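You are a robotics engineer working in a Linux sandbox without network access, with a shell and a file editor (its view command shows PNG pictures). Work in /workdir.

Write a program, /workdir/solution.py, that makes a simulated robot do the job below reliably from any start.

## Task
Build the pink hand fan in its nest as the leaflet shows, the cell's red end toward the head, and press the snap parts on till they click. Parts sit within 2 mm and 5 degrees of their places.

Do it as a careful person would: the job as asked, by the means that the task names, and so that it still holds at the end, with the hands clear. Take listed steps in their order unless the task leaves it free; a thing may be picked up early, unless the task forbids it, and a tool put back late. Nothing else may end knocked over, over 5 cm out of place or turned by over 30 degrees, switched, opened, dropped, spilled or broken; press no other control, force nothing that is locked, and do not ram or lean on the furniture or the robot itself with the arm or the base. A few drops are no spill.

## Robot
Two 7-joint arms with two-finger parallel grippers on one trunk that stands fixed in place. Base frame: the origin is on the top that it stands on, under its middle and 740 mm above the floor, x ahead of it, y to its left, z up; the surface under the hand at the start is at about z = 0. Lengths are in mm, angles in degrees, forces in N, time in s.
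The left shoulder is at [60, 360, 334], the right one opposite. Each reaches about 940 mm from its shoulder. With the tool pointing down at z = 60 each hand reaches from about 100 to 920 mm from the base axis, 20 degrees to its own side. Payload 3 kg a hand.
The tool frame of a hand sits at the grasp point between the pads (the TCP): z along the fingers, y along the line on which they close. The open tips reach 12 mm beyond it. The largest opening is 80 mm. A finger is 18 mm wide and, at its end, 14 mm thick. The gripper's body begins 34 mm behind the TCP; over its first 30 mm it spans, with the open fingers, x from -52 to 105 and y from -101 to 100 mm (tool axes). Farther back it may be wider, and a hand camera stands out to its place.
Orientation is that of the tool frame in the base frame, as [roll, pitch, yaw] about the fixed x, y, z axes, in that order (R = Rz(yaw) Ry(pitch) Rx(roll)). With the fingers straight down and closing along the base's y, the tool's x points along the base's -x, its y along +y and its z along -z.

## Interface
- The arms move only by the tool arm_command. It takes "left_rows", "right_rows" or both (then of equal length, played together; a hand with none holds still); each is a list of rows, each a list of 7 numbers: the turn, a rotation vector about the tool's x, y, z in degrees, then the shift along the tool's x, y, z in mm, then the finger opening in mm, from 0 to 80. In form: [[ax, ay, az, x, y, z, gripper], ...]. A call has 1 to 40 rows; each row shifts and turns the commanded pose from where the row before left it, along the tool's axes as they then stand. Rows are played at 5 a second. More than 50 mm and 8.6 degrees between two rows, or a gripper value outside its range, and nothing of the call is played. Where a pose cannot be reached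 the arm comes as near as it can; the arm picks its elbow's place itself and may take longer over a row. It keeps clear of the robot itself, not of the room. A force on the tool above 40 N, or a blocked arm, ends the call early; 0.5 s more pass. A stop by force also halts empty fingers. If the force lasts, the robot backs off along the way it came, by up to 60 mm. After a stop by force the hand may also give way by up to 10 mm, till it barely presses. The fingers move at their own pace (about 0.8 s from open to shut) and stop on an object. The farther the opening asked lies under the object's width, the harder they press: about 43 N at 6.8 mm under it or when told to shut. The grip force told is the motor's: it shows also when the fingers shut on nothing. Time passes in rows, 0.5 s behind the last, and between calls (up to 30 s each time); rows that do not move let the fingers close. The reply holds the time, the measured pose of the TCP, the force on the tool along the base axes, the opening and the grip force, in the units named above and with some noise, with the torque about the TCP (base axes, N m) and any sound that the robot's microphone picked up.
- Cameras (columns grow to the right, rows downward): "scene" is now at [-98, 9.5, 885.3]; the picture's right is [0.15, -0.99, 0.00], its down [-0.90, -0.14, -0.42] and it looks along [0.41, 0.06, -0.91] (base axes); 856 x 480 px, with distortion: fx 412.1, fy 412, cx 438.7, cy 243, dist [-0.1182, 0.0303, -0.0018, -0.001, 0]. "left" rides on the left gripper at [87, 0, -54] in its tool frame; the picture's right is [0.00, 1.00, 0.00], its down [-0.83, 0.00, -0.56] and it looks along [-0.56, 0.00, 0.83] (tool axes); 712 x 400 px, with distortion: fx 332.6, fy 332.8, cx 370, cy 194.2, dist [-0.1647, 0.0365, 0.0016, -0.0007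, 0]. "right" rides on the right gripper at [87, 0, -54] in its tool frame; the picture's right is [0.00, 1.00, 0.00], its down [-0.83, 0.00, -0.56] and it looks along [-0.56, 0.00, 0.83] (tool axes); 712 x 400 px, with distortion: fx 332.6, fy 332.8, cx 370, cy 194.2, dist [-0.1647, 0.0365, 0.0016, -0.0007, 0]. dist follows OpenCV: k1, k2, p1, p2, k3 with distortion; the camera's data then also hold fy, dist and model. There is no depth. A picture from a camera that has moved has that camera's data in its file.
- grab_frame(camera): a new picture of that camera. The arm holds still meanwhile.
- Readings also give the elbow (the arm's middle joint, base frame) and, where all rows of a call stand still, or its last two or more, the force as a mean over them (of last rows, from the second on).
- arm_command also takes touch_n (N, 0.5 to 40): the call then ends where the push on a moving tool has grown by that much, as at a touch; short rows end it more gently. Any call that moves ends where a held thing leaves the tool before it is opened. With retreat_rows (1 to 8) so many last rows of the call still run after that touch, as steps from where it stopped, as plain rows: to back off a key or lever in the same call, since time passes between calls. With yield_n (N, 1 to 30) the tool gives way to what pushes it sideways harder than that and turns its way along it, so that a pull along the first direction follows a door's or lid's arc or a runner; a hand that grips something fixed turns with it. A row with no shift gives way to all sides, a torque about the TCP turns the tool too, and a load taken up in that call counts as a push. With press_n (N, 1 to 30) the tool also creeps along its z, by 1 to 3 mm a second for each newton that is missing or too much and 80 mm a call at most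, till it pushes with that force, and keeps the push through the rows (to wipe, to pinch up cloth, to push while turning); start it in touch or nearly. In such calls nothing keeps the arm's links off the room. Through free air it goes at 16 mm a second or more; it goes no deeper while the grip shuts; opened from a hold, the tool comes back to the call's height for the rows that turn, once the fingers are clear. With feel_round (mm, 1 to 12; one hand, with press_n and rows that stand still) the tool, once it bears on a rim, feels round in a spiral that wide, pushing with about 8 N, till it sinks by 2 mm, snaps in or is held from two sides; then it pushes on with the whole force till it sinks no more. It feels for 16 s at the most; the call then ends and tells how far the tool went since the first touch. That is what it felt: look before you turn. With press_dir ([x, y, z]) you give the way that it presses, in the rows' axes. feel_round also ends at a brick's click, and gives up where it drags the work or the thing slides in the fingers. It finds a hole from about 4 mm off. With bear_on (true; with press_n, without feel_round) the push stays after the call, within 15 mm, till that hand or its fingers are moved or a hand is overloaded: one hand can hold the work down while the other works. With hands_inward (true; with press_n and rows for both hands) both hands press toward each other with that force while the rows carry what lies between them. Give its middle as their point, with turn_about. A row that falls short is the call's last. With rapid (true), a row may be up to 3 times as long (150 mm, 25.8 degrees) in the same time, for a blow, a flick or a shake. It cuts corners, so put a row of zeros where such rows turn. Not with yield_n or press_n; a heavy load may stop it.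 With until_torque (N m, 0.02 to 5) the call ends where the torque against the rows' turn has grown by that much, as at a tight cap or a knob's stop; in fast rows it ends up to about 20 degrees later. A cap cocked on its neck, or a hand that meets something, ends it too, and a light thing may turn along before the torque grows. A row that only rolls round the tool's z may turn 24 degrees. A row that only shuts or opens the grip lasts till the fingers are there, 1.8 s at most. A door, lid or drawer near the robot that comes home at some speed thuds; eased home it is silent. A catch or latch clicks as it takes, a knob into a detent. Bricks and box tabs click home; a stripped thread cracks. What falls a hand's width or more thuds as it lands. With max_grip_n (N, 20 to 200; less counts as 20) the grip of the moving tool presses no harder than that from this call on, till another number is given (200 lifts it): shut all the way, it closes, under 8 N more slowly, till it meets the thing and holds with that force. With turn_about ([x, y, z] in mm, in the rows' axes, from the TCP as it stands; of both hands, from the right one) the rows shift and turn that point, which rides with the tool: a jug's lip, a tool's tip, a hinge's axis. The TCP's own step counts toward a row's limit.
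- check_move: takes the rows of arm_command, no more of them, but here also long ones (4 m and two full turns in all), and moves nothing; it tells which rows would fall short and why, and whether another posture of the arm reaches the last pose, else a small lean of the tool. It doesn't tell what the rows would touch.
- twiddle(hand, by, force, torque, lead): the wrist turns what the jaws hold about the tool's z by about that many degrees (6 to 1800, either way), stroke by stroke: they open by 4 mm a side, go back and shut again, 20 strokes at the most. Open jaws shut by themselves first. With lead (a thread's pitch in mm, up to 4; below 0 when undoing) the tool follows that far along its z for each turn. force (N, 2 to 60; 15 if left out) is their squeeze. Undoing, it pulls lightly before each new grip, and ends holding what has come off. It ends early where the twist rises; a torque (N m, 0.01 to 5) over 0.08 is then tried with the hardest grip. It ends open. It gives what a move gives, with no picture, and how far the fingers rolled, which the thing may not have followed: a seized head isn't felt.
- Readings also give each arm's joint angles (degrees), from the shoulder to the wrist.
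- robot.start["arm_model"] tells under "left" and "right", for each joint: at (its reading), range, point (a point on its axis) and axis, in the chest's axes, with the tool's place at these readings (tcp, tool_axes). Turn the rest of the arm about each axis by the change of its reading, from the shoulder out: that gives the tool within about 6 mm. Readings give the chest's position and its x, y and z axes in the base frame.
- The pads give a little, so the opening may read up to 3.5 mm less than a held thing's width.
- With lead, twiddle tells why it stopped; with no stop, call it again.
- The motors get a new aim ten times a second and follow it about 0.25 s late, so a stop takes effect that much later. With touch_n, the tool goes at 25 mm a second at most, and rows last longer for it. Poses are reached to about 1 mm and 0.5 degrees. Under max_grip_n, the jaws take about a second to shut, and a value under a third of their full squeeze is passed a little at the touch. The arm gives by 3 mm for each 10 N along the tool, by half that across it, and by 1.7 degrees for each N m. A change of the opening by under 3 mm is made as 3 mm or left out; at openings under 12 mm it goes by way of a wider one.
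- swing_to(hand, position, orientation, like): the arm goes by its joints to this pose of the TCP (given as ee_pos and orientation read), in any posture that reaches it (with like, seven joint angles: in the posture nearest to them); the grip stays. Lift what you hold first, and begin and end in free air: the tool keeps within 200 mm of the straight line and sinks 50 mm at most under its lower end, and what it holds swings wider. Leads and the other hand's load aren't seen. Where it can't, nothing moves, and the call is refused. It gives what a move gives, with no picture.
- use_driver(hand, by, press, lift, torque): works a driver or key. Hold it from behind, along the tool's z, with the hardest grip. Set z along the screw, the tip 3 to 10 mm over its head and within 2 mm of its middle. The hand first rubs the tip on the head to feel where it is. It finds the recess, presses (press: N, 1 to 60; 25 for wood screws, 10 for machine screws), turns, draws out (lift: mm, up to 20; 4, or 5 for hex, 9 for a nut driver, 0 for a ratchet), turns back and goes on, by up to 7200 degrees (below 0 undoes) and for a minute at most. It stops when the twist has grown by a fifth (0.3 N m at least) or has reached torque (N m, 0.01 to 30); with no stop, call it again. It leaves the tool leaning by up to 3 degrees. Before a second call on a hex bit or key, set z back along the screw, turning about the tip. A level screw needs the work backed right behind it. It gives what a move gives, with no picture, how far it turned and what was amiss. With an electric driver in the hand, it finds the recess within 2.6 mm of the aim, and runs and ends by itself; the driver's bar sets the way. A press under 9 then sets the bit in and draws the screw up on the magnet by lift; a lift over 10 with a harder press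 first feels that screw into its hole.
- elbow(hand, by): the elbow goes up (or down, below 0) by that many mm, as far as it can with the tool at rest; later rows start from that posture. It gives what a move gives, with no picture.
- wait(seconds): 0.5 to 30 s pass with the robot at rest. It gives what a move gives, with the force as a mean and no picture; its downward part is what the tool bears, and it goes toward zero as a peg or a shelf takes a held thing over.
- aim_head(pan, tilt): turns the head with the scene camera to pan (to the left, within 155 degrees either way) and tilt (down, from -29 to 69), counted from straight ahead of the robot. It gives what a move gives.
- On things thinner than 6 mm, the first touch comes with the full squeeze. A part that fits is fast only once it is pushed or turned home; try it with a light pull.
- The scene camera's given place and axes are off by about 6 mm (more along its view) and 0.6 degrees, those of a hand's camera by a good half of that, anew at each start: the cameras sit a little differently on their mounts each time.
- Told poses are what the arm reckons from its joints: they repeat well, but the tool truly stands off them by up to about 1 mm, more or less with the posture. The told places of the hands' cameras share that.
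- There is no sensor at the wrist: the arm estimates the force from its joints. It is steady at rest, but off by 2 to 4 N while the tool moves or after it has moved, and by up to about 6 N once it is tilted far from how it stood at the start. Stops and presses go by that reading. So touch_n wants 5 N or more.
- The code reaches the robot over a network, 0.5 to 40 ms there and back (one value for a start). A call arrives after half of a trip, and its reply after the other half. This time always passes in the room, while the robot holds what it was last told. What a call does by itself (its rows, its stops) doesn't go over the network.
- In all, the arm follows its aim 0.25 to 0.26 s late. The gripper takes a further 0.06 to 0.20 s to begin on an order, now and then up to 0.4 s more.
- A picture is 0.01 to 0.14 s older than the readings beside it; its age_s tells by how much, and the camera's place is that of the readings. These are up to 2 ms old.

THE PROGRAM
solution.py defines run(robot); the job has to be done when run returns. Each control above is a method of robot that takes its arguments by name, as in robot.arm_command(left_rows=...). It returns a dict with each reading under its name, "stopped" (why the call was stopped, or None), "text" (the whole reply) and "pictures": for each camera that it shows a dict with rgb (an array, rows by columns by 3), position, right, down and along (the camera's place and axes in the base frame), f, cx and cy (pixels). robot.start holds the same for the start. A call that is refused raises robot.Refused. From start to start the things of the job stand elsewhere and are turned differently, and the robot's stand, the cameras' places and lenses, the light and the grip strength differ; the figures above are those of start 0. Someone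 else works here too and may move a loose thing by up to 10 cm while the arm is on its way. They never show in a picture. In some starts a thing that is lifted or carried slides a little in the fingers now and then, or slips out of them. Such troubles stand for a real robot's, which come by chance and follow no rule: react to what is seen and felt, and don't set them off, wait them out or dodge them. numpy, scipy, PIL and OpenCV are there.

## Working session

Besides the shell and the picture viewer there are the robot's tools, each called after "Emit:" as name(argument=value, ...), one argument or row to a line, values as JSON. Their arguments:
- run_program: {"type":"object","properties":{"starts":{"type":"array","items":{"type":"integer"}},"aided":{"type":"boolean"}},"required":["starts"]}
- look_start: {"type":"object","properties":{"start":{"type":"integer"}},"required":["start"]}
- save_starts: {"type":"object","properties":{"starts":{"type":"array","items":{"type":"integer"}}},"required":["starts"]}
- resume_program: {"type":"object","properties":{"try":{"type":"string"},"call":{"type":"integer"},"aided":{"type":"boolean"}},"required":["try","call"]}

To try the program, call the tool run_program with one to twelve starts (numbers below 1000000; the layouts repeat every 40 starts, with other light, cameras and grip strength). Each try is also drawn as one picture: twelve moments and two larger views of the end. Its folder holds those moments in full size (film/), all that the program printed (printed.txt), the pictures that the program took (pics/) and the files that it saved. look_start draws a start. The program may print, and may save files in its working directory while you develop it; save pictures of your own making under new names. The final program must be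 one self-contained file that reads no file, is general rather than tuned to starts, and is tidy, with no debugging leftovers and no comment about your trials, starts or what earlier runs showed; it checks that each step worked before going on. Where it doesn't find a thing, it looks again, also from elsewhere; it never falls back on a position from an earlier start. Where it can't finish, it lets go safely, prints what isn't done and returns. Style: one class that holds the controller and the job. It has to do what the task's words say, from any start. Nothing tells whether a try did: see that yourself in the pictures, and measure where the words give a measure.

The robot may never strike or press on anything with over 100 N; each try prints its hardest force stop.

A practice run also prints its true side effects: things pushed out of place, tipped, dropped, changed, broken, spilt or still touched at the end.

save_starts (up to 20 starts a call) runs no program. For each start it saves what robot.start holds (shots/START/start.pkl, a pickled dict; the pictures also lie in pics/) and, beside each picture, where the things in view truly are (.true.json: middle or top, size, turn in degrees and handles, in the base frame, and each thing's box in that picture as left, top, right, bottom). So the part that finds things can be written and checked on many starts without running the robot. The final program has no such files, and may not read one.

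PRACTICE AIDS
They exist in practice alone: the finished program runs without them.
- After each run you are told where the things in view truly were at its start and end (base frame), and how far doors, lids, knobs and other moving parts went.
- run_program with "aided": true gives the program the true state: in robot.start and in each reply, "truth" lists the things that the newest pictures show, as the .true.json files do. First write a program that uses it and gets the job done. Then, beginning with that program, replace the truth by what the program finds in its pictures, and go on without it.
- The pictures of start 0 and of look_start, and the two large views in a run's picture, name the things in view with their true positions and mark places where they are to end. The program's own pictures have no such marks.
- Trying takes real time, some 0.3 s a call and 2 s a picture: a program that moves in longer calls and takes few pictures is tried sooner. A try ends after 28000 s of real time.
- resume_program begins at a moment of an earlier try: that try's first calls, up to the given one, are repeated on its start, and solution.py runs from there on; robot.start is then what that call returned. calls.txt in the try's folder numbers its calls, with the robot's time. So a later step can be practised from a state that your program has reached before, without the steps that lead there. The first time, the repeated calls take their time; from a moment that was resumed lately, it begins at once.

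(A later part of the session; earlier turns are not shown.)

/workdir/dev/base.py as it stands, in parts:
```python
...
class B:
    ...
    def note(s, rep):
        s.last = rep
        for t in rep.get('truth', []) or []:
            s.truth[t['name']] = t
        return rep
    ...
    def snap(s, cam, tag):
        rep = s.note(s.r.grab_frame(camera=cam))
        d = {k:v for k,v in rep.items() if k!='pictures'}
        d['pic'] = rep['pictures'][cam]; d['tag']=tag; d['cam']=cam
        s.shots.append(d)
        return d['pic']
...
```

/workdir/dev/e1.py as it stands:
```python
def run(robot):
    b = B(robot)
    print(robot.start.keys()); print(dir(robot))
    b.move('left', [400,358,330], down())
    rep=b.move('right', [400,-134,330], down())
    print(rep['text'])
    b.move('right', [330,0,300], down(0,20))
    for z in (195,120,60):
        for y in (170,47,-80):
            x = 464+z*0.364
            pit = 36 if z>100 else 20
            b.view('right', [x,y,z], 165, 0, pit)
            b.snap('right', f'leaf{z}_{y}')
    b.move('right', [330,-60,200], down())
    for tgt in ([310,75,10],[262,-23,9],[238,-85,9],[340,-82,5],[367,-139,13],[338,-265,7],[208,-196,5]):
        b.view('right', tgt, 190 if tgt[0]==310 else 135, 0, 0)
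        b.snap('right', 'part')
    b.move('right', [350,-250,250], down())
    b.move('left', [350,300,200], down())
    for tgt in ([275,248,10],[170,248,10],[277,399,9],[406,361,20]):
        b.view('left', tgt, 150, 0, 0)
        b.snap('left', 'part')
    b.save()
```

Emit:
run_program(
  starts=[0],
  aided=true,
)

```text
start 0: the program crashed; ended at 6 s after 5 calls; force stops 0; side effects: none; picture: runs/003_start0/film.png
truly, at the start (base frame, mm): fan back shell middle [221.0, 248.0, 10.0], turned -90.0 degrees; small fan motor middle [367.0, -139.0, 13.0], turned 31.0 degrees; switch board middle [151.0, 32.0, 10.0], turned -8.0 degrees; motor clamp ring middle [340.0, -82.0, 5.0], turned 143.0 degrees; six-bladed rotor middle [338.0, -265.0, 7.0], turned 21.0 degrees; front guard middle [406.0, 361.0, 16.0], turned -105.0 degrees; guard badge middle [140.0, -240.0, 5.0], turned 80.0 degrees; rechargeable cell middle [262.0, -23.0, 9.0], turned 106.0 degrees; handle shell middle [277.0, 399.0, 9.0], turned -19.0 degrees; push button middle [208.0, -196.0, 5.0], turned -66.0 degrees; hand fan leaflet middle [560.0, 47.0, 133.0], turned -89.0 degrees; cell rest middle [238.0, -85.0, 9.0], turned -90.0 degrees; unfinished fan middle [331.0, -413.0, 34.0], turned -93.0 degrees; unfinished fan middle [416.0, -498.0, 34.0], turned -87.0 degrees
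truly, at the end (base frame, mm): fan back shell middle [221.0, 248.0, 10.0], turned -90.0 degrees; small fan motor middle [367.0, -139.0, 13.0], turned 31.0 degrees; switch board middle [151.0, 32.0, 10.0], turned -8.0 degrees; motor clamp ring middle [340.0, -82.0, 5.0], turned 143.0 degrees; six-bladed rotor middle [338.0, -265.0, 7.0], turned 21.0 degrees; front guard middle [406.0, 361.0, 16.0], turned -105.0 degrees; guard badge middle [140.0, -240.0, 5.0], turned 80.0 degrees; rechargeable cell middle [262.0, -23.0, 9.0], turned 106.0 degrees; handle shell middle [277.0, 399.0, 9.0], turned -19.0 degrees; push button middle [208.0, -196.0, 5.0], turned -66.0 degrees; hand fan leaflet middle [560.0, 47.0, 133.0], turned -89.0 degrees; cell rest middle [238.0, -85.0, 9.0], turned -90.0 degrees
_', '__delattr__', '__dict__', '__dir__', '__doc__', '__eq__', '__firstlineno__', '__format__', '__ge__', '__getattr__', '__getattribute__', '__getstate__', '__gt__', '__hash__', '__init__', '__init_subclass__', '__le__', '__lt__', '__module__', '__ne__', '__new__', '__reduce__', '__reduce_ex__', '__repr__', '__setattr__', '__sizeof__', '__static_attributes__', '__str__', '__subclasshook__', '__weakref__', '_answer', '_n', 'start']
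move left [400 358 330] err [-0.5  0.5 -0.4] ang 0.2 F [-1.4, 0.5, 0.4] w 80.0 None t 1.4 None []
move right [ 400 -134  330] err [-0.6  0.2  0.3] ang 0.3 F [-0.3, 1.4, -1.5] w 80.0 None t 2.5 None []
time: 2.5
left_ee_pos: [400.0, 358.3, 329.6]
left_orientation: [180.0, 0.0, 180.0]
left_force: [-1.1, -0.1, 0.9]
left_wrist_torque: [-0.05, -0.33, -0.06]
left_grip_width: 80.0
left_finger_force: 0.1
left_joint angles: [-0.7, -37.8, 0.9, 154.3, 0.7, 63.5, -0.3]
left_elbow: [-68.1, 357.1, 634.0]
right_ee_pos: [399.4, -133.8, 330.3]
right_orientation: [-180.0, 0.3, -180.0]
right_force: [-0.3, 1.4, -1.5]
right_wrist_torque: [0.04, -0.19, 0.13]
right_grip_width: 80.0
right_finger_force: 0.1
right_joint angles: [25.1, -24.6, 8.1, 144.1, 3.8, 60.2, 30.6]
right_elbow: [3.0, -374.0, 654.9]
right joints allow a turn about the tool's z of: [120.0, -290.0]
chest position: [-0.1, 0.1, 334.0]
chest axes: [[1.0, 0.0, 0.0], [0.0, 1.0, 0.0], [0.0, 0.0, 1.0]]
head pan, tilt: [8.7, 65.4]
move right [330   0 300] err [-0.5  0.4  0.5] ang 0.22 F [0.5, -0.2, -0.3] w 80.0 None t 3.8 None []
move right [481.8 170.  258.3] err [ 1.4 -0.5 -1.1] ang 0.32 F [1.7, -1.6, -1.5] w 80.0 None t 5.6 None []
Traceback (most recent call last):
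  File "solution.py", line 63, in run
    b.view('right', [x,y,z], 165, 0, pit)
    ~~~~~~^^^^^^^^^^^^^^^^^^^^^^^^^^^^^^^
  File "solution.py", line 51, in view
    return s.move(h, p, R, **kw)
           ~~~~~~^^^^^^^^^^^^^^^
  File "solution.py", line 32, in move
    rows = s.rows(h, p, R, grip, step, turn)
  File "solution.py", line 21, in rows
    p0, R0 = s.pose(h)
             ~~~~~~^^^
  File "solution.py", line 19, in pose
    return np.array(s.last[h+'_ee_pos'], float), Rot.from_euler('xyz', s.last[h+'_orientation'], degrees=True).as_matrix()
                    ~~~~~~^^^^^^^^^^^^^
KeyError: 'right_ee_pos'
```

```bash
cd /workdir && sed -i 's/        s.last = rep$/        s.last = {**s.last, **rep}/' dev/base.py && sed -i "s/d = {k:v for k,v in rep.items() if k!='pictures'}/d = {k:v for k,v in s.last.items() if k not in ('pictures','arm_model')}/" dev/base.py && sed -i 's/; print(dir(robot))//; s/    print(rep\[.text.\])/    print(rep.keys())/' dev/e1.py && cat dev/base.py dev/e1.py > solution.py; ls -R runs | head -30
```

```text
runs:
003_start0

runs/003_start0:
calls.txt
film
film.png
pics
printed.txt
solution.py

runs/003_start0/film:
00_0s.png
01_0s.png
02_0s.png
03_6s.png
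04_6s.png
05_6s.png
06_6s.png
07_6s.png
08_6s.png
09_6s.png
10_6s.png
11_6s.png

runs/003_start0/pics:
000_left.json
000_left.png
000_right.json
000_right.png
```

Emit:
run_program(
  starts=[0],
  aided=true,
)

```text
start 0: the program ran to its end; ended at 39 s after 46 calls; force stops 0; side effects: none; picture: runs/004_start0/film.png
truly, at the start (base frame, mm): fan back shell middle [221.0, 248.0, 10.0], turned -90.0 degrees; small fan motor middle [367.0, -139.0, 13.0], turned 31.0 degrees; switch board middle [151.0, 32.0, 10.0], turned -8.0 degrees; motor clamp ring middle [340.0, -82.0, 5.0], turned 143.0 degrees; six-bladed rotor middle [338.0, -265.0, 7.0], turned 21.0 degrees; front guard middle [406.0, 361.0, 16.0], turned -105.0 degrees; guard badge middle [140.0, -240.0, 5.0], turned 80.0 degrees; rechargeable cell middle [262.0, -23.0, 9.0], turned 106.0 degrees; handle shell middle [277.0, 399.0, 9.0], turned -19.0 degrees; push button middle [208.0, -196.0, 5.0], turned -66.0 degrees; hand fan leaflet middle [560.0, 47.0, 133.0], turned -89.0 degrees; cell rest middle [238.0, -85.0, 9.0], turned -90.0 degrees; unfinished fan middle [331.0, -413.0, 34.0], turned -93.0 degrees; unfinished fan middle [416.0, -498.0, 34.0], turned -87.0 degrees
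truly, at the end (base frame, mm): fan back shell middle [221.0, 248.0, 10.0], turned -90.0 degrees; small fan motor middle [367.0, -139.0, 13.0], turned 31.0 degrees; motor clamp ring middle [340.0, -82.0, 5.0], turned 143.0 degrees; six-bladed rotor middle [338.0, -265.0, 7.0], turned 21.0 degrees; front guard middle [406.0, 361.0, 16.0], turned -105.0 degrees; guard badge middle [140.0, -240.0, 5.0], turned 80.0 degrees; rechargeable cell middle [262.0, -23.0, 9.0], turned 106.0 degrees; handle shell middle [277.0, 399.0, 9.0], turned -19.0 degrees; push button middle [208.0, -196.0, 5.0], turned -66.0 degrees; cell rest middle [238.0, -85.0, 9.0], turned -90.0 degrees; unfinished fan middle [331.0, -413.0, 34.0], turned -93.0 degrees; unfinished fan middle [241.0, -499.0, 34.0], turned -85.0 degrees; hand fan leaflet middle [560.0, 47.0, 133.0], turned -89.0 degrees; unfinished fan middle [416.0, -498.0, 34.0], turned -87.0 degrees; unfinished fan middle [241.0, -572.0, 34.0], turned -94.0 degrees; unfinished fan middle [416.0, -578.0, 34.0], turned -92.0 degrees
.4, -0.3] w 80.0 None t 4.1 None []
move right [481.8 170.  258.3] err [ 0.4 -0.6 -0.1] ang 0.26 F [2.3, 0.3, -2.5] w 80.0 None t 6.0 None []
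move right [481.8  47.  258.3] err [ 0.5 -0.1  0.9] ang 0.45 F [2.4, 1.1, -0.9] w 80.0 None t 7.3 None []
move right [481.8 -80.  258.3] err [-0.1 -0.4  0.1] ang 0.1 F [2.6, 0.5, -0.9] w 80.0 None t 8.7 None []
move right [454.5 170.  183.3] err [-0.1  0.8 -0.2] ang 0.21 F [2.3, 0.0, -0.7] w 80.0 None t 10.7 None []
move right [454.5  47.  183.3] err [ 0.1 -0.7  0.2] ang 0.2 F [1.1, 1.4, 0.5] w 80.0 None t 12.1 None []
move right [454.5 -80.  183.3] err [-1.3  0.3 -0.8] ang 0.27 F [1.2, 1.8, -2.4] w 80.0 None t 13.4 None []
move right [452.2 170.  135.5] err [1.  0.4 0. ] ang 0.42 F [0.9, -0.1, -1.7] w 80.0 None t 15.3 None []
move right [452.2  47.  135.5] err [ 0.2 -0.5 -0.5] ang 0.36 F [0.6, 1.0, -0.8] w 80.0 None t 16.6 None []
move right [452.2 -80.  135.5] err [-0.7 -0.4 -0.1] ang 0.36 F [0.9, 1.3, -0.8] w 80.0 None t 17.9 None []
move right [330 -60 200] err [0.2 2.1 0.5] ang 0.37 F [-0.4, -0.8, -1.3] w 80.0 None t 19.4 None []
move right [290.1  75.  113.1] err [ 0.7 -0.5  0.4] ang 0.28 F [-1.4, -1.0, -0.9] w 80.0 None t 21.1 None []
move right [273.1 -23.   66.6] err [ 0.  -0.7 -0.3] ang 0.2 F [-0.4, 0.1, -0.5] w 80.0 None t 22.4 None []
move right [249.1 -85.   66.6] err [ 0.6 -0.2  0.4] ang 0.25 F [-1.1, -1.5, 0.1] w 80.0 None t 23.3 None []
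move right [351.1 -82.   62.6] err [ 0.2 -0.5 -1. ] ang 0.2 F [-1.3, -0.6, 0.1] w 80.0 None t 24.6 None []
move right [ 378.1 -139.    70.6] err [-0.7  1.   0.2] ang 0.14 F [-1.1, 0.1, 0.0] w 80.0 None t 25.5 None []
move right [ 349.1 -265.    64.6] err [0.7 0.4 0.7] ang 0.14 F [-1.1, 0.2, 0.2] w 80.0 None t 27.6 None []
move right [ 219.1 -196.    62.6] err [ 27.7 -14.6  -0.6] ang 0.44 F [-0.5, 0.0, -1.0] w 80.0 None t 32.6 None []
move right [ 350 -250  250] err [-102.2   39.8 -187.3] ang 0.47 F [-2.0, -1.2, -1.7] w 80.0 None t 33.4 None []
move left [350 300 200] err [-0.3  0.1 -0.6] ang 0.1 F [-2.4, 0.8, 0.2] w 80.0 None t 34.7 None []
move left [277.6 248.   80. ] err [20.9 12.9 30.7] ang 0.0 F [-0.3, 1.2, 0.4] w 80.0 None t 36.9 None []
move left [172.6 248.   80. ] err [125.3  12.4  30.2] ang 0.1 F [-0.2, 0.7, -0.3] w 80.0 None t 37.6 None []
move left [279.6 399.   79. ] err [  18.4 -138.6   31.3] ang 0.1 F [-0.2, 0.8, -0.3] w 80.0 None t 38.3 None []
move left [408.6 361.   90. ] err [-84.8 -77.9  15.4] ang 0.33 F [-1.8, -0.2, 0.2] w 80.0 None t 39.4 None []
```

```bash
cd /workdir/runs/004_start0; ls . pics | head -70; tail -14 calls.txt | cut -c1-400; python3 -c "
import pickle,cv2,numpy as np
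S=pickle.load(open('shots.pkl','rb'))
print(S[0].keys())
for i in (15,16,17,19): print(S[i]['text'][:300], S[i]['right_joint angles'],S[i]['left_joint angles'])
ims=[cv2.rotate(s['pic']['rgb'],cv2.ROTATE_180)[...,::-1] for s in S]
cv2.imwrite('/workdir/pics/a.png',np.vstack([np.hstack(ims[i:i+3]) for i in (0,3,6)]))
cv2.imwrite('/workdir/pics/b.png',np.vstack([np.hstack(ims[i:i+2]) for i in (9,11,13,15)]))
"
```

```text
.:
calls.txt
film
film.png
pics
printed.txt
shots.pkl
solution.py

pics:
000_left.json
000_left.png
000_right.json
000_right.png
000_scene.json
000_scene.png
006_right.json
006_right.png
008_right.json
008_right.png
010_right.json
010_right.png
012_right.json
012_right.png
015_right.json
015_right.png
017_right.json
017_right.png
019_right.json
019_right.png
021_right.json
021_right.png
024_right.json
024_right.png
027_right.json
027_right.png
029_right.json
029_right.png
032_right.json
032_right.png
034_right.json
034_right.png
036_right.json
036_right.png
038_right.json
038_right.png
041_right.json
041_right.png
045_left.json
045_left.png
047_left.json
047_left.png
050_left.json
050_left.png
052_left.json
052_left.png
33 27.6 s arm_command
34 27.6 s grab_frame
35 32.6 s arm_command
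36 32.6 s grab_frame
37 33.4 s arm_command
38 34.7 s arm_command
39 36.9 s arm_command
40 36.9 s grab_frame
41 37.6 s arm_command
42 37.6 s grab_frame
43 38.3 s arm_command
44 38.3 s grab_frame
45 39.4 s arm_command
46 39.4 s grab_frame
dict_keys(['stopped', 'text', 'time', 'left_ee_pos', 'left_orientation', 'left_force', 'left_wrist_torque', 'left_grip_width', 'left_finger_force', 'left_joint angles', 'left_elbow', 'right_ee_pos', 'right_orientation', 'right_force', 'right_wrist_torque', 'right_grip_width', 'right_finger_force', 'right_joint angles', 'right_elbow', 'chest position', 'chest axes', 'head pan, tilt', 'truth', "left joints allow a turn about the tool's z of", "right joints allow a turn about the tool's z of", 'taken', 'pic', 'tag', 'cam'])
taken [151.7, 36.1, -81.0, 173.7, 89.8, 35.6, -17.5] [-0.7, -37.8, 0.9, 154.3, 0.6, 63.5, -0.3]
taken [152.1, 37.3, -81.4, 173.7, 89.8, 36.9, -17.4] [-34.0, -73.2, 90.0, 173.8, 88.2, 73.3, -27.6]
taken [152.1, 37.3, -81.4, 173.7, 89.7, 36.9, -17.3] [-33.9, -78.2, 91.5, 173.8, 90.1, 78.2, -27.6]
taken [152.1, 37.3, -81.4, 173.7, 89.8, 36.8, -17.3] [-45.4, -69.7, 91.0, 170.6, 87.5, 70.1, -35.4]
```

View /workdir/pics/a.png

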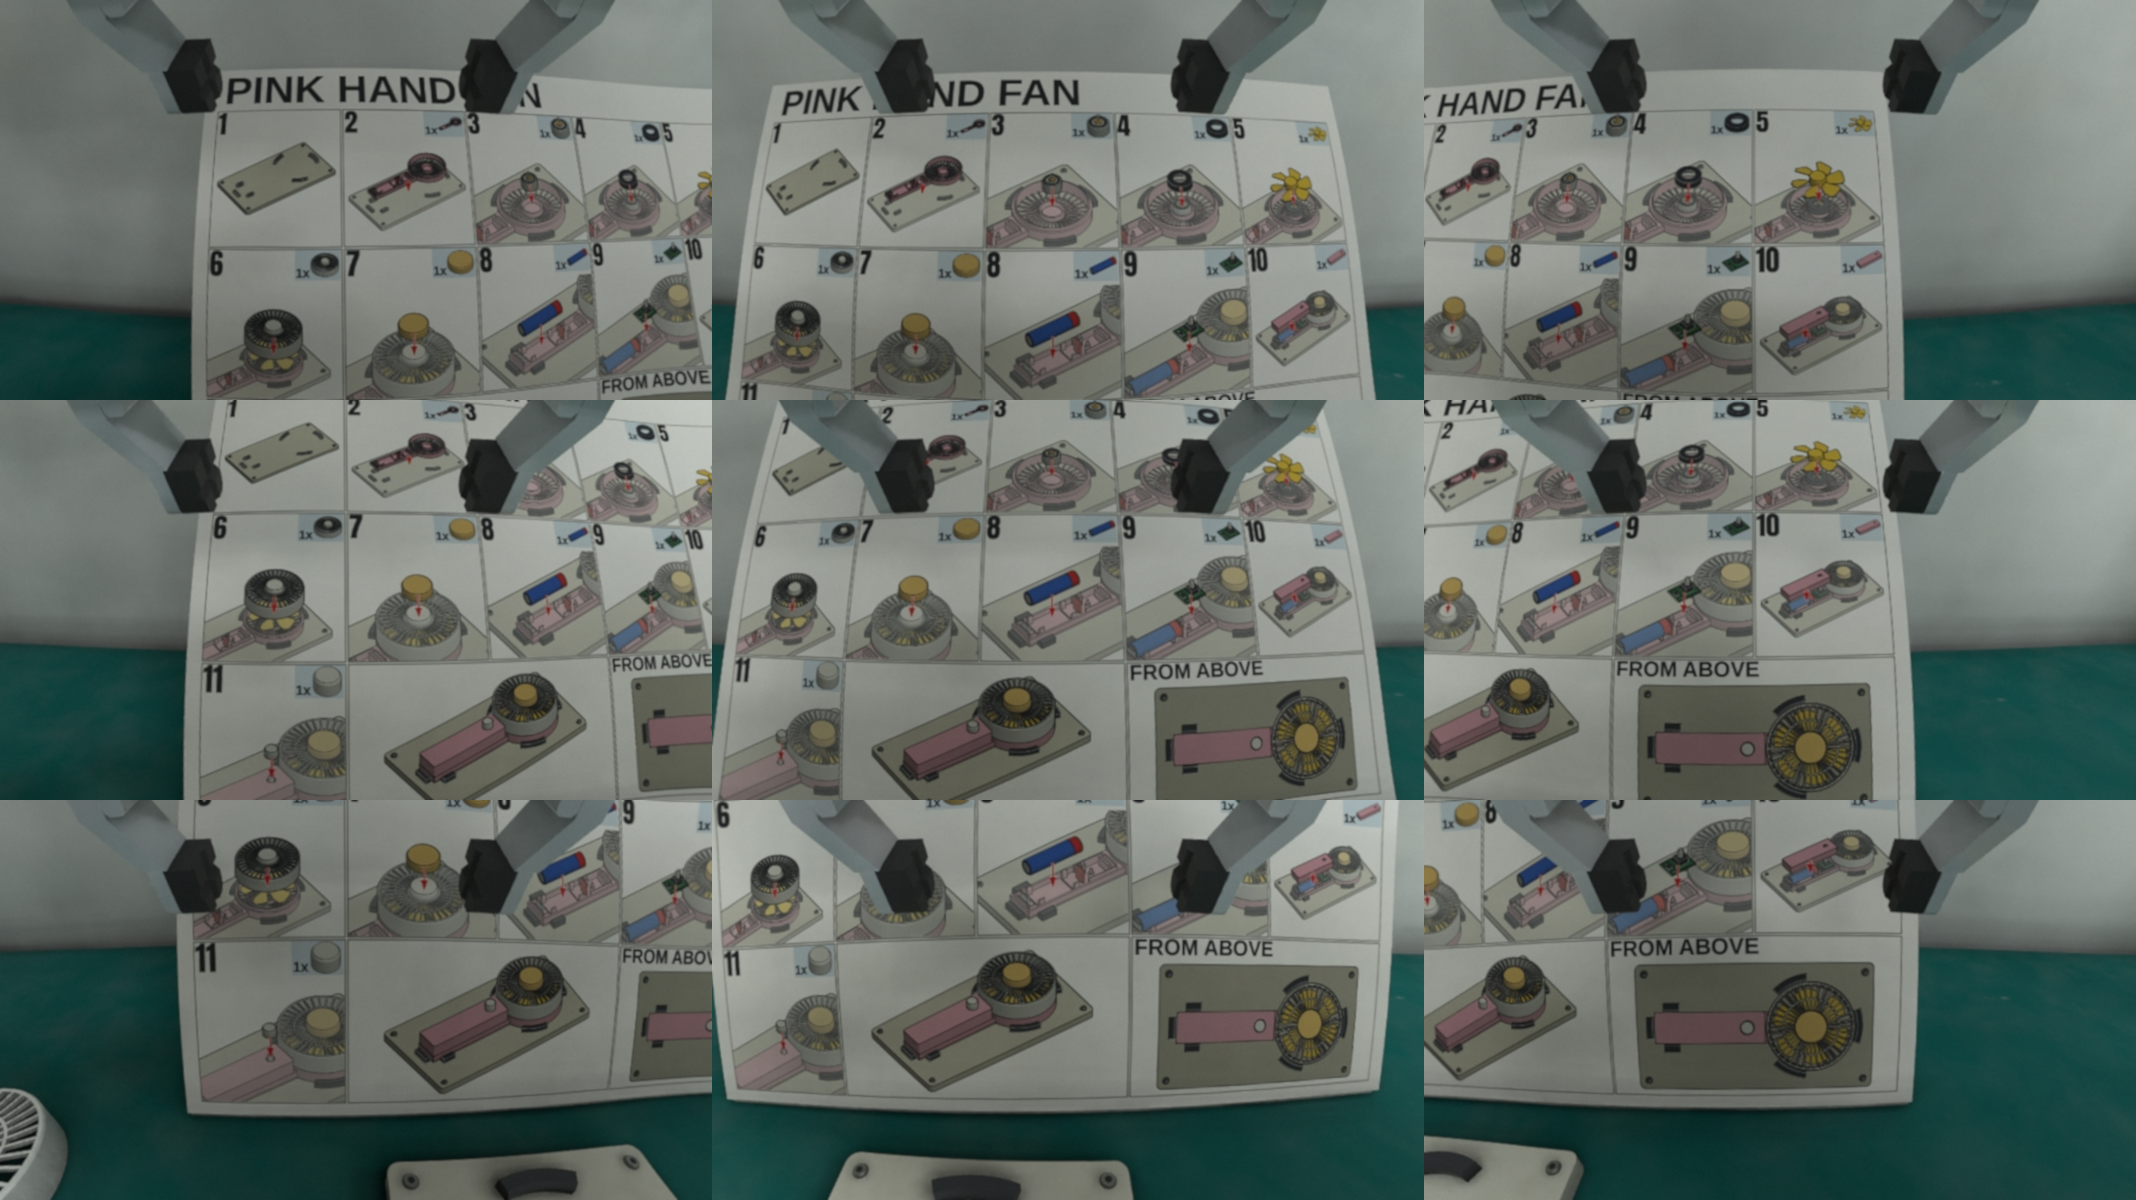

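View /workdir/pics/b.png

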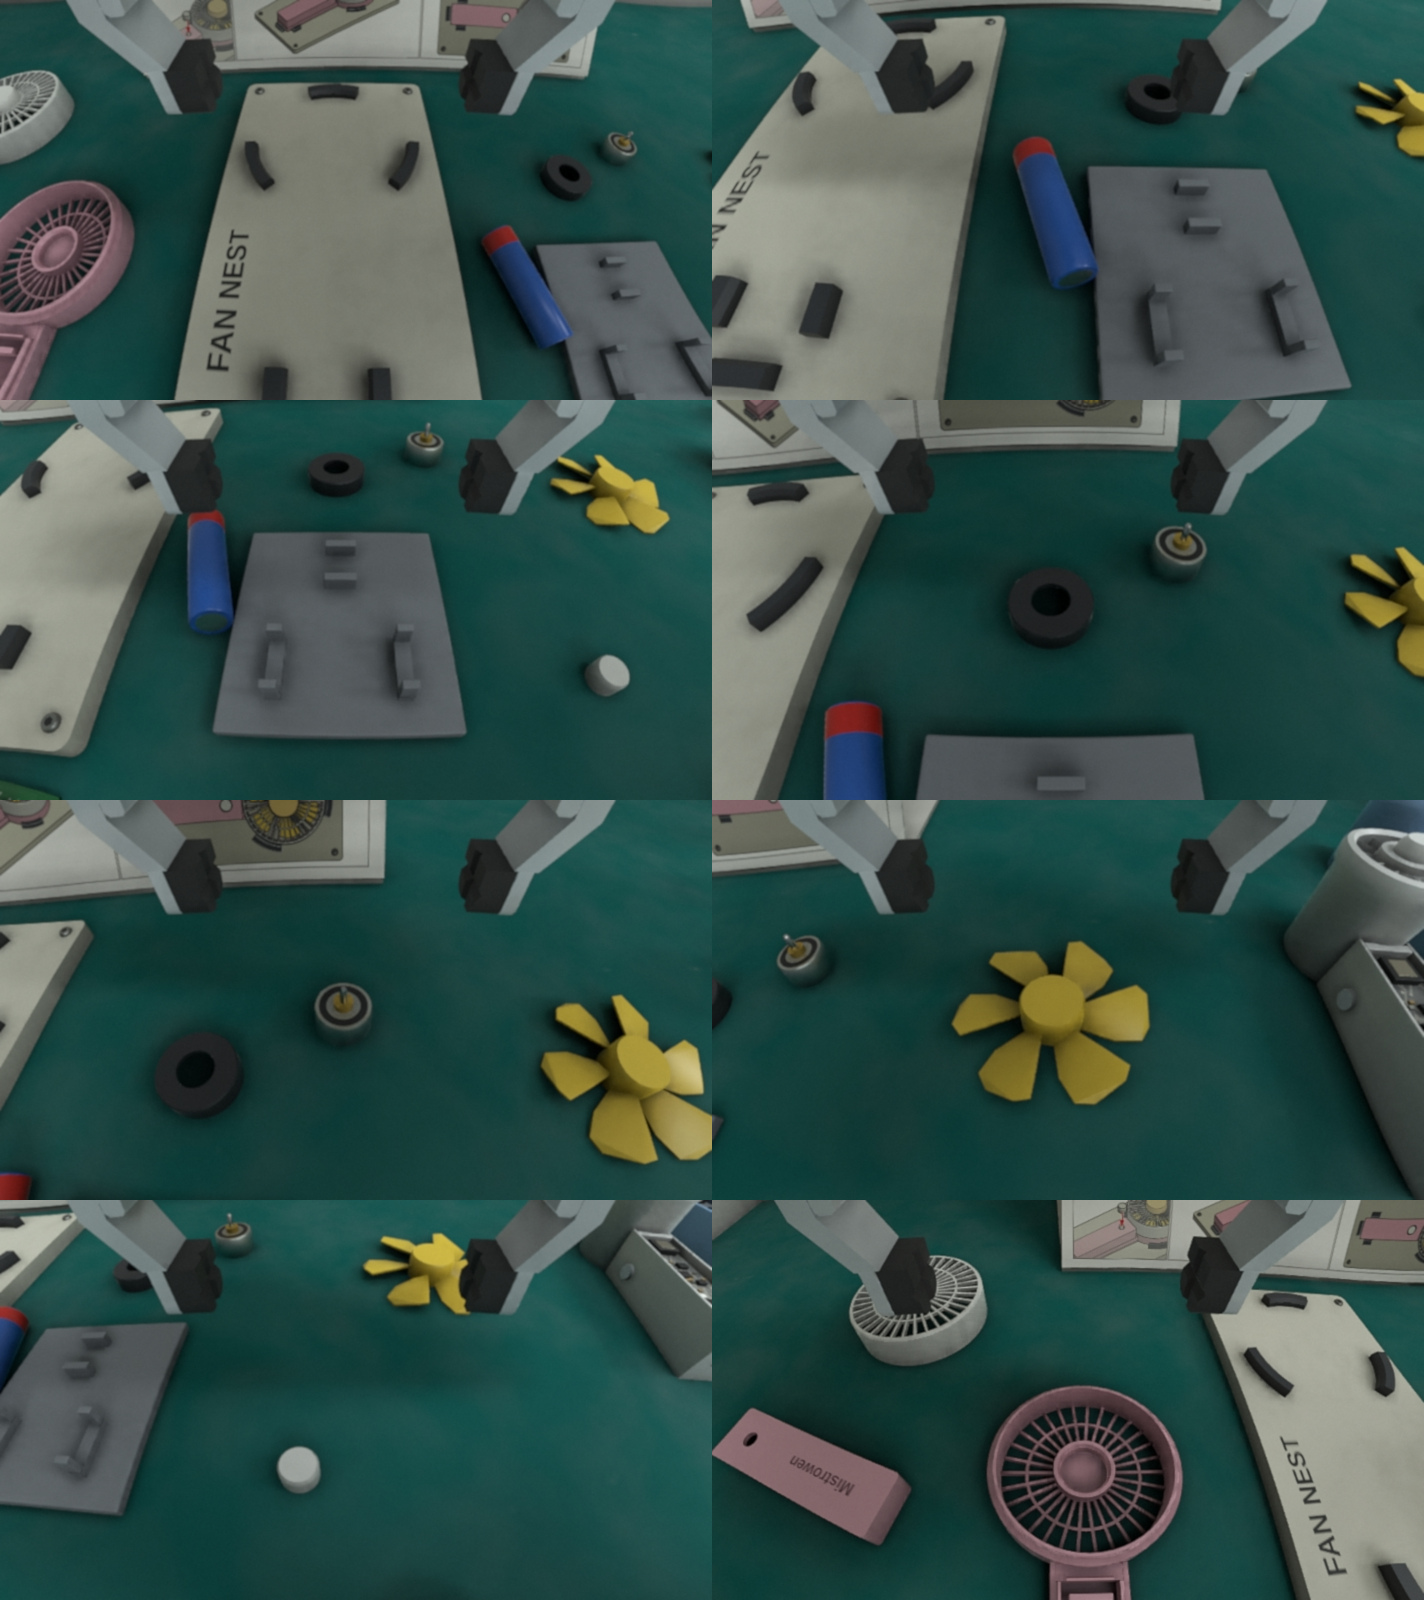

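```bash
cd /workdir/runs/004_start0; python3 -c "
import pickle,cv2,numpy as np
S=pickle.load(open('shots.pkl','rb'))
ims=[cv2.rotate(s['pic']['rgb'],cv2.ROTATE_180)[...,::-1] for s in S]
def c(i,x,y,w=140,h=140): return cv2.resize(cv2.convertScaleAbs(ims[i][y:y+h,x:x+w],alpha=1.5),(490,490),interpolation=cv2.INTER_CUBIC)
r=[c(1,265,110),c(1,400,110),c(1,268,255),c(1,405,250),c(3,200,125),c(6,195,140,160,160),c(7,200,140,180,180),c(8,300,150,160,160)]
cv2.imwrite('/workdir/pics/a.png',np.vstack([np.hstack(r[:4]),np.hstack(r[4:])]))
"
```

```text
(no output)
```

View /workdir/pics/a.png

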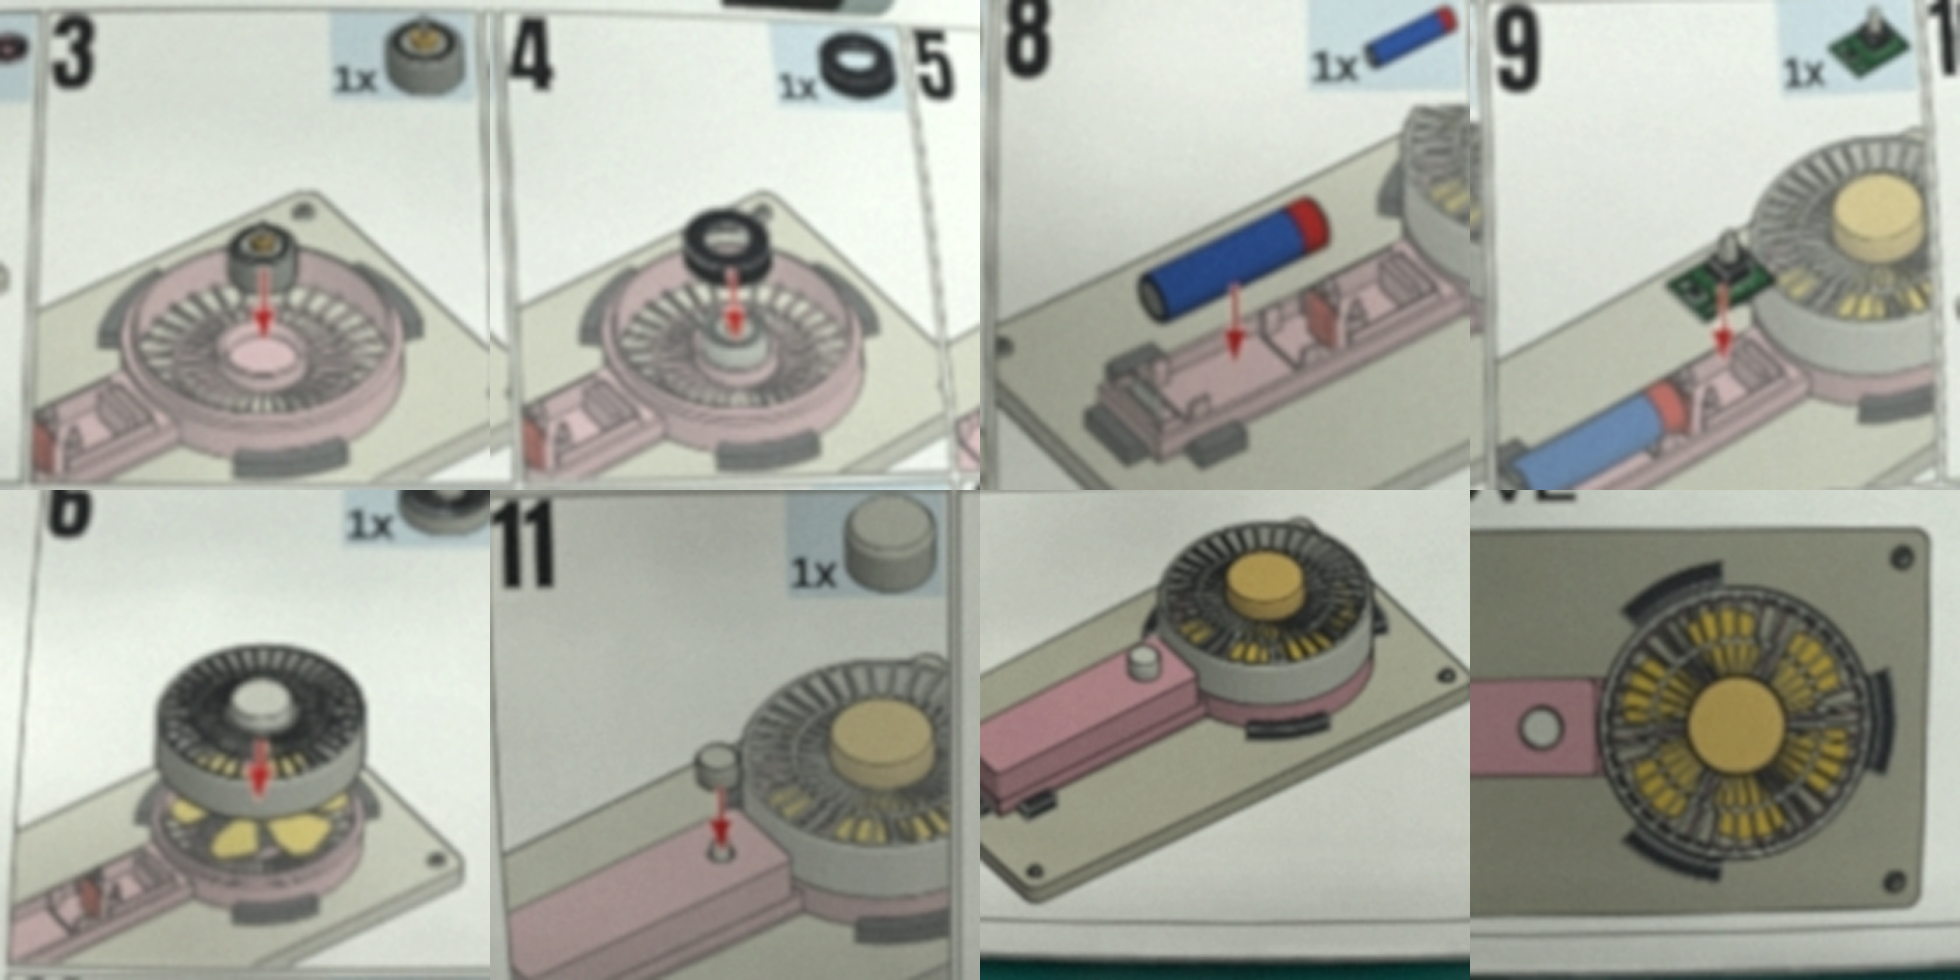

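View /workdir/runs/004_start0/film.png

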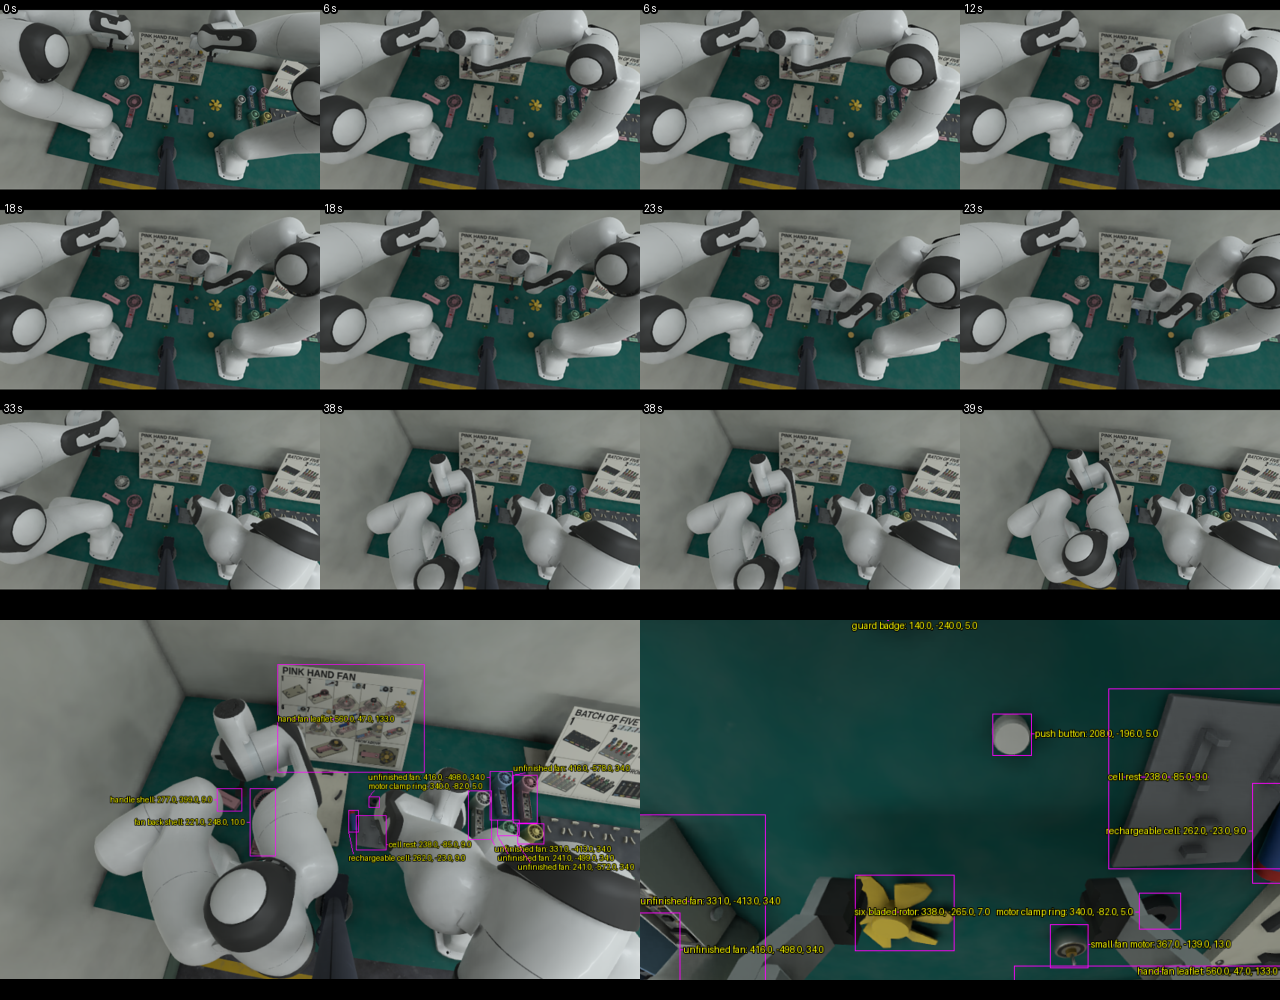

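```bash
cd /workdir; python3 -c "
import pickle,numpy as np
for s in range(0,40):
    d=pickle.load(open(f'shots/{s}/start.pkl','rb'))
    p=d['pictures']
    print(s,d['left_ee_pos'],d['right_ee_pos'],d['chest position'],d['head pan, tilt'],p['scene']['position'],p['scene']['f'],p['scene']['rgb'].shape[:2],p['left']['f'],p['right']['f'],p['left']['cx'],p['left']['cy'],p['left']['rgb'].shape[:2]) if s%3==0 or s in (1,5) else 0
from scipy.spatial.transform import Rotation as Rot
for s in range(0,40,6):
    d=pickle.load(open(f'shots/{s}/start.pkl','rb'))
    for h in ('left','right'):
        R=Rot.from_euler('xyz',d[h+'_orientation'],degrees=True).as_matrix(); p=d['pictures'][h]
        print(s,h,np.round(R.T@(p['position']-d[h+'_ee_pos']),1),np.round(R.T@p['along'],3),p['dist'], d['arm_model'][h]['point'][0])
"
```

```text
0 [506.2, 358.5, 242.5] [495.4, -133.9, 276.8] [-0.1, 0.1, 334.0] [8.7, 65.4] [-98.    9.5 885.3] 412.1 (480, 856) 332.6 332.6 370.0 194.2 (400, 712)
1 [68.6, 779.9, 276.7] [553.5, 85.4, 287.8] [-0.0, -0.0, 333.8] [45.2, 63.1] [-113.8   46.6  887.8] 425.6 (480, 856) 332.6 332.6 370.0 194.2 (400, 712)
3 [633.6, 262.3, 311.3] [484.5, -293.9, 269.2] [0.0, 0.0, 334.0] [9.2, 63.3] [-95.5  10.5 887.6] 426.4 (480, 856) 332.6 332.6 370.0 194.2 (400, 712)
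5 [441.3, 506.4, 317.2] [484.5, 12.4, 317.5] [0.1, 0.0, 334.0] [25.8, 63.5] [-101.3   28.3  887.3] 444.7 (480, 856) 332.6 332.6 370.0 194.2 (400, 712)
6 [484.6, 30.8, 257.5] [469.5, -454.5, 306.0] [0.2, -0.1, 334.1] [0.4, 66.2] [-9.850e+01  5.000e-01  8.844e+02] 355.6 (480, 856) 332.6 332.6 370.0 194.2 (400, 712)
9 [637.4, 214.9, 346.3] [527.7, -180.9, 285.4] [-0.1, 0.0, 334.2] [-5.9, 63.4] [-95.1  -6.7 887.4] 446.6 (480, 856) 332.6 332.6 370.0 194.2 (400, 712)
12 [485.1, -0.2, 242.3] [434.1, -466.1, 264.8] [-0.1, -0.1, 334.1] [-12.7, 62.5] [-95.2 -14.5 888.5] 448.6 (480, 856) 332.6 332.6 370.0 194.2 (400, 712)
15 [502.7, 211.1, 261.1] [616.3, -257.5, 322.9] [0.0, 0.0, 334.1] [4.0, 64.1] [-95.9   4.5 886.7] 404.8 (480, 856) 332.6 332.6 370.0 194.2 (400, 712)
18 [583.7, -30.7, 285.2] [474.7, -424.1, 348.2] [0.0, 0.0, 334.2] [-4.7, 63.3] [-94.8  -5.4 887.6] 330.7 (480, 856) 332.6 332.6 370.0 194.2 (400, 712)
21 [69.5, 779.0, 278.8] [553.1, 85.9, 313.3] [0.2, -0.1, 334.1] [30.8, 63.3] [-103.8   33.5  887.6] 329.3 (480, 856) 332.6 332.6 370.0 194.2 (400, 712)
24 [539.8, 316.4, 347.7] [568.7, -107.6, 343.6] [-0.1, -0.0, 334.0] [15.4, 63.4] [-97.1  17.3 887.4] 394.6 (480, 856) 332.6 332.6 370.0 194.2 (400, 712)
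27 [439.0, 525.3, 348.2] [667.5, 25.0, 239.0] [-0.1, -0.0, 334.2] [43.2, 61.2] [-110.4   46.5  890. ] 435.0 (480, 856) 332.6 332.6 370.0 194.2 (400, 712)
30 [528.6, 414.3, 273.8] [609.2, -55.8, 276.3] [-0.0, -0.0, 334.0] [13.5, 67.4] [-101.7   14.   883.2] 396.3 (480, 856) 332.6 332.6 370.0 194.2 (400, 712)
33 [615.7, 43.4, 294.3] [381.3, -388.0, 333.1] [-0.0, -0.1, 334.0] [1.4, 63.5] [-94.9   1.6 887.3] 372.9 (480, 856) 332.6 332.6 370.0 194.2 (400, 712)
36 [624.1, 274.1, 268.0] [550.8, -289.2, 253.0] [-0.1, -0.1, 334.0] [-7.4, 62.1] [-93.7  -8.7 888.9] 335.4 (480, 856) 332.6 332.6 370.0 194.2 (400, 712)
39 [485.1, -21.9, 275.7] [451.4, -422.0, 245.4] [-0.1, 0.1, 333.9] [3.1, 67.4] [-100.2    3.2  883.1] 368.9 (480, 856) 332.6 332.6 370.0 194.2 (400, 712)
0 left [ 87.9   0.2 -53.7] [-0.562 -0.001  0.827] [-0.1647  0.0365  0.0016 -0.0007  0.    ] [60.0, 360.0, 0.0]
0 right [ 86.7  -0.  -52.6] [-0.562 -0.     0.827] [-0.1647  0.0365  0.0016 -0.0007  0.    ] [60.0, -360.0, 0.0]
6 left [ 85.3   0.8 -53.7] [-0.562 -0.001  0.827] [-0.1647  0.0365  0.0016 -0.0007  0.    ] [60.0, 360.0, 0.0]
6 right [ 83.8   0.2 -47.7] [-0.563  0.001  0.826] [-0.1647  0.0365  0.0016 -0.0007  0.    ] [60.0, -360.0, 0.0]
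12 left [ 87.7   1.5 -53.4] [-0.562 -0.     0.827] [-0.1647  0.0365  0.0016 -0.0007  0.    ] [60.0, 360.0, 0.0]
12 right [ 87.   -0.  -52.5] [-0.563 -0.001  0.827] [-0.1647  0.0365  0.0016 -0.0007  0.    ] [60.0, -360.0, 0.0]
18 left [ 87.8   0.8 -53.9] [-0.563  0.     0.826] [-0.1647  0.0365  0.0016 -0.0007  0.    ] [60.0, 360.0, 0.0]
18 right [ 86.7  -0.5 -52.5] [-0.562  0.     0.827] [-0.1647  0.0365  0.0016 -0.0007  0.    ] [60.0, -360.0, 0.0]
24 left [ 85.3   1.  -53.6] [-0.563 -0.001  0.827] [-0.1647  0.0365  0.0016 -0.0007  0.    ] [60.0, 360.0, 0.0]
24 right [ 86.4   0.4 -52.2] [-0.563 -0.     0.827] [-0.1647  0.0365  0.0016 -0.0007  0.    ] [60.0, -360.0, 0.0]
30 left [ 87.7   0.5 -53.9] [-0.561  0.001  0.828] [-0.1647  0.0365  0.0016 -0.0007  0.    ] [60.0, 360.0, 0.0]
30 right [ 86.8   0.2 -52.8] [-0.561  0.001  0.828] [-0.1647  0.0365  0.0016 -0.0007  0.    ] [60.0, -360.0, 0.0]
36 left [ 85.6  -0.9 -53.9] [-0.563  0.001  0.826] [-0.1647  0.0365  0.0016 -0.0007  0.    ] [60.0, 360.0, 0.0]
36 right [ 86.5  -0.1 -52.7] [-0.564  0.001  0.826] [-0.1647  0.0365  0.0016 -0.0007  0.    ] [60.0, -360.0, 0.0]
```

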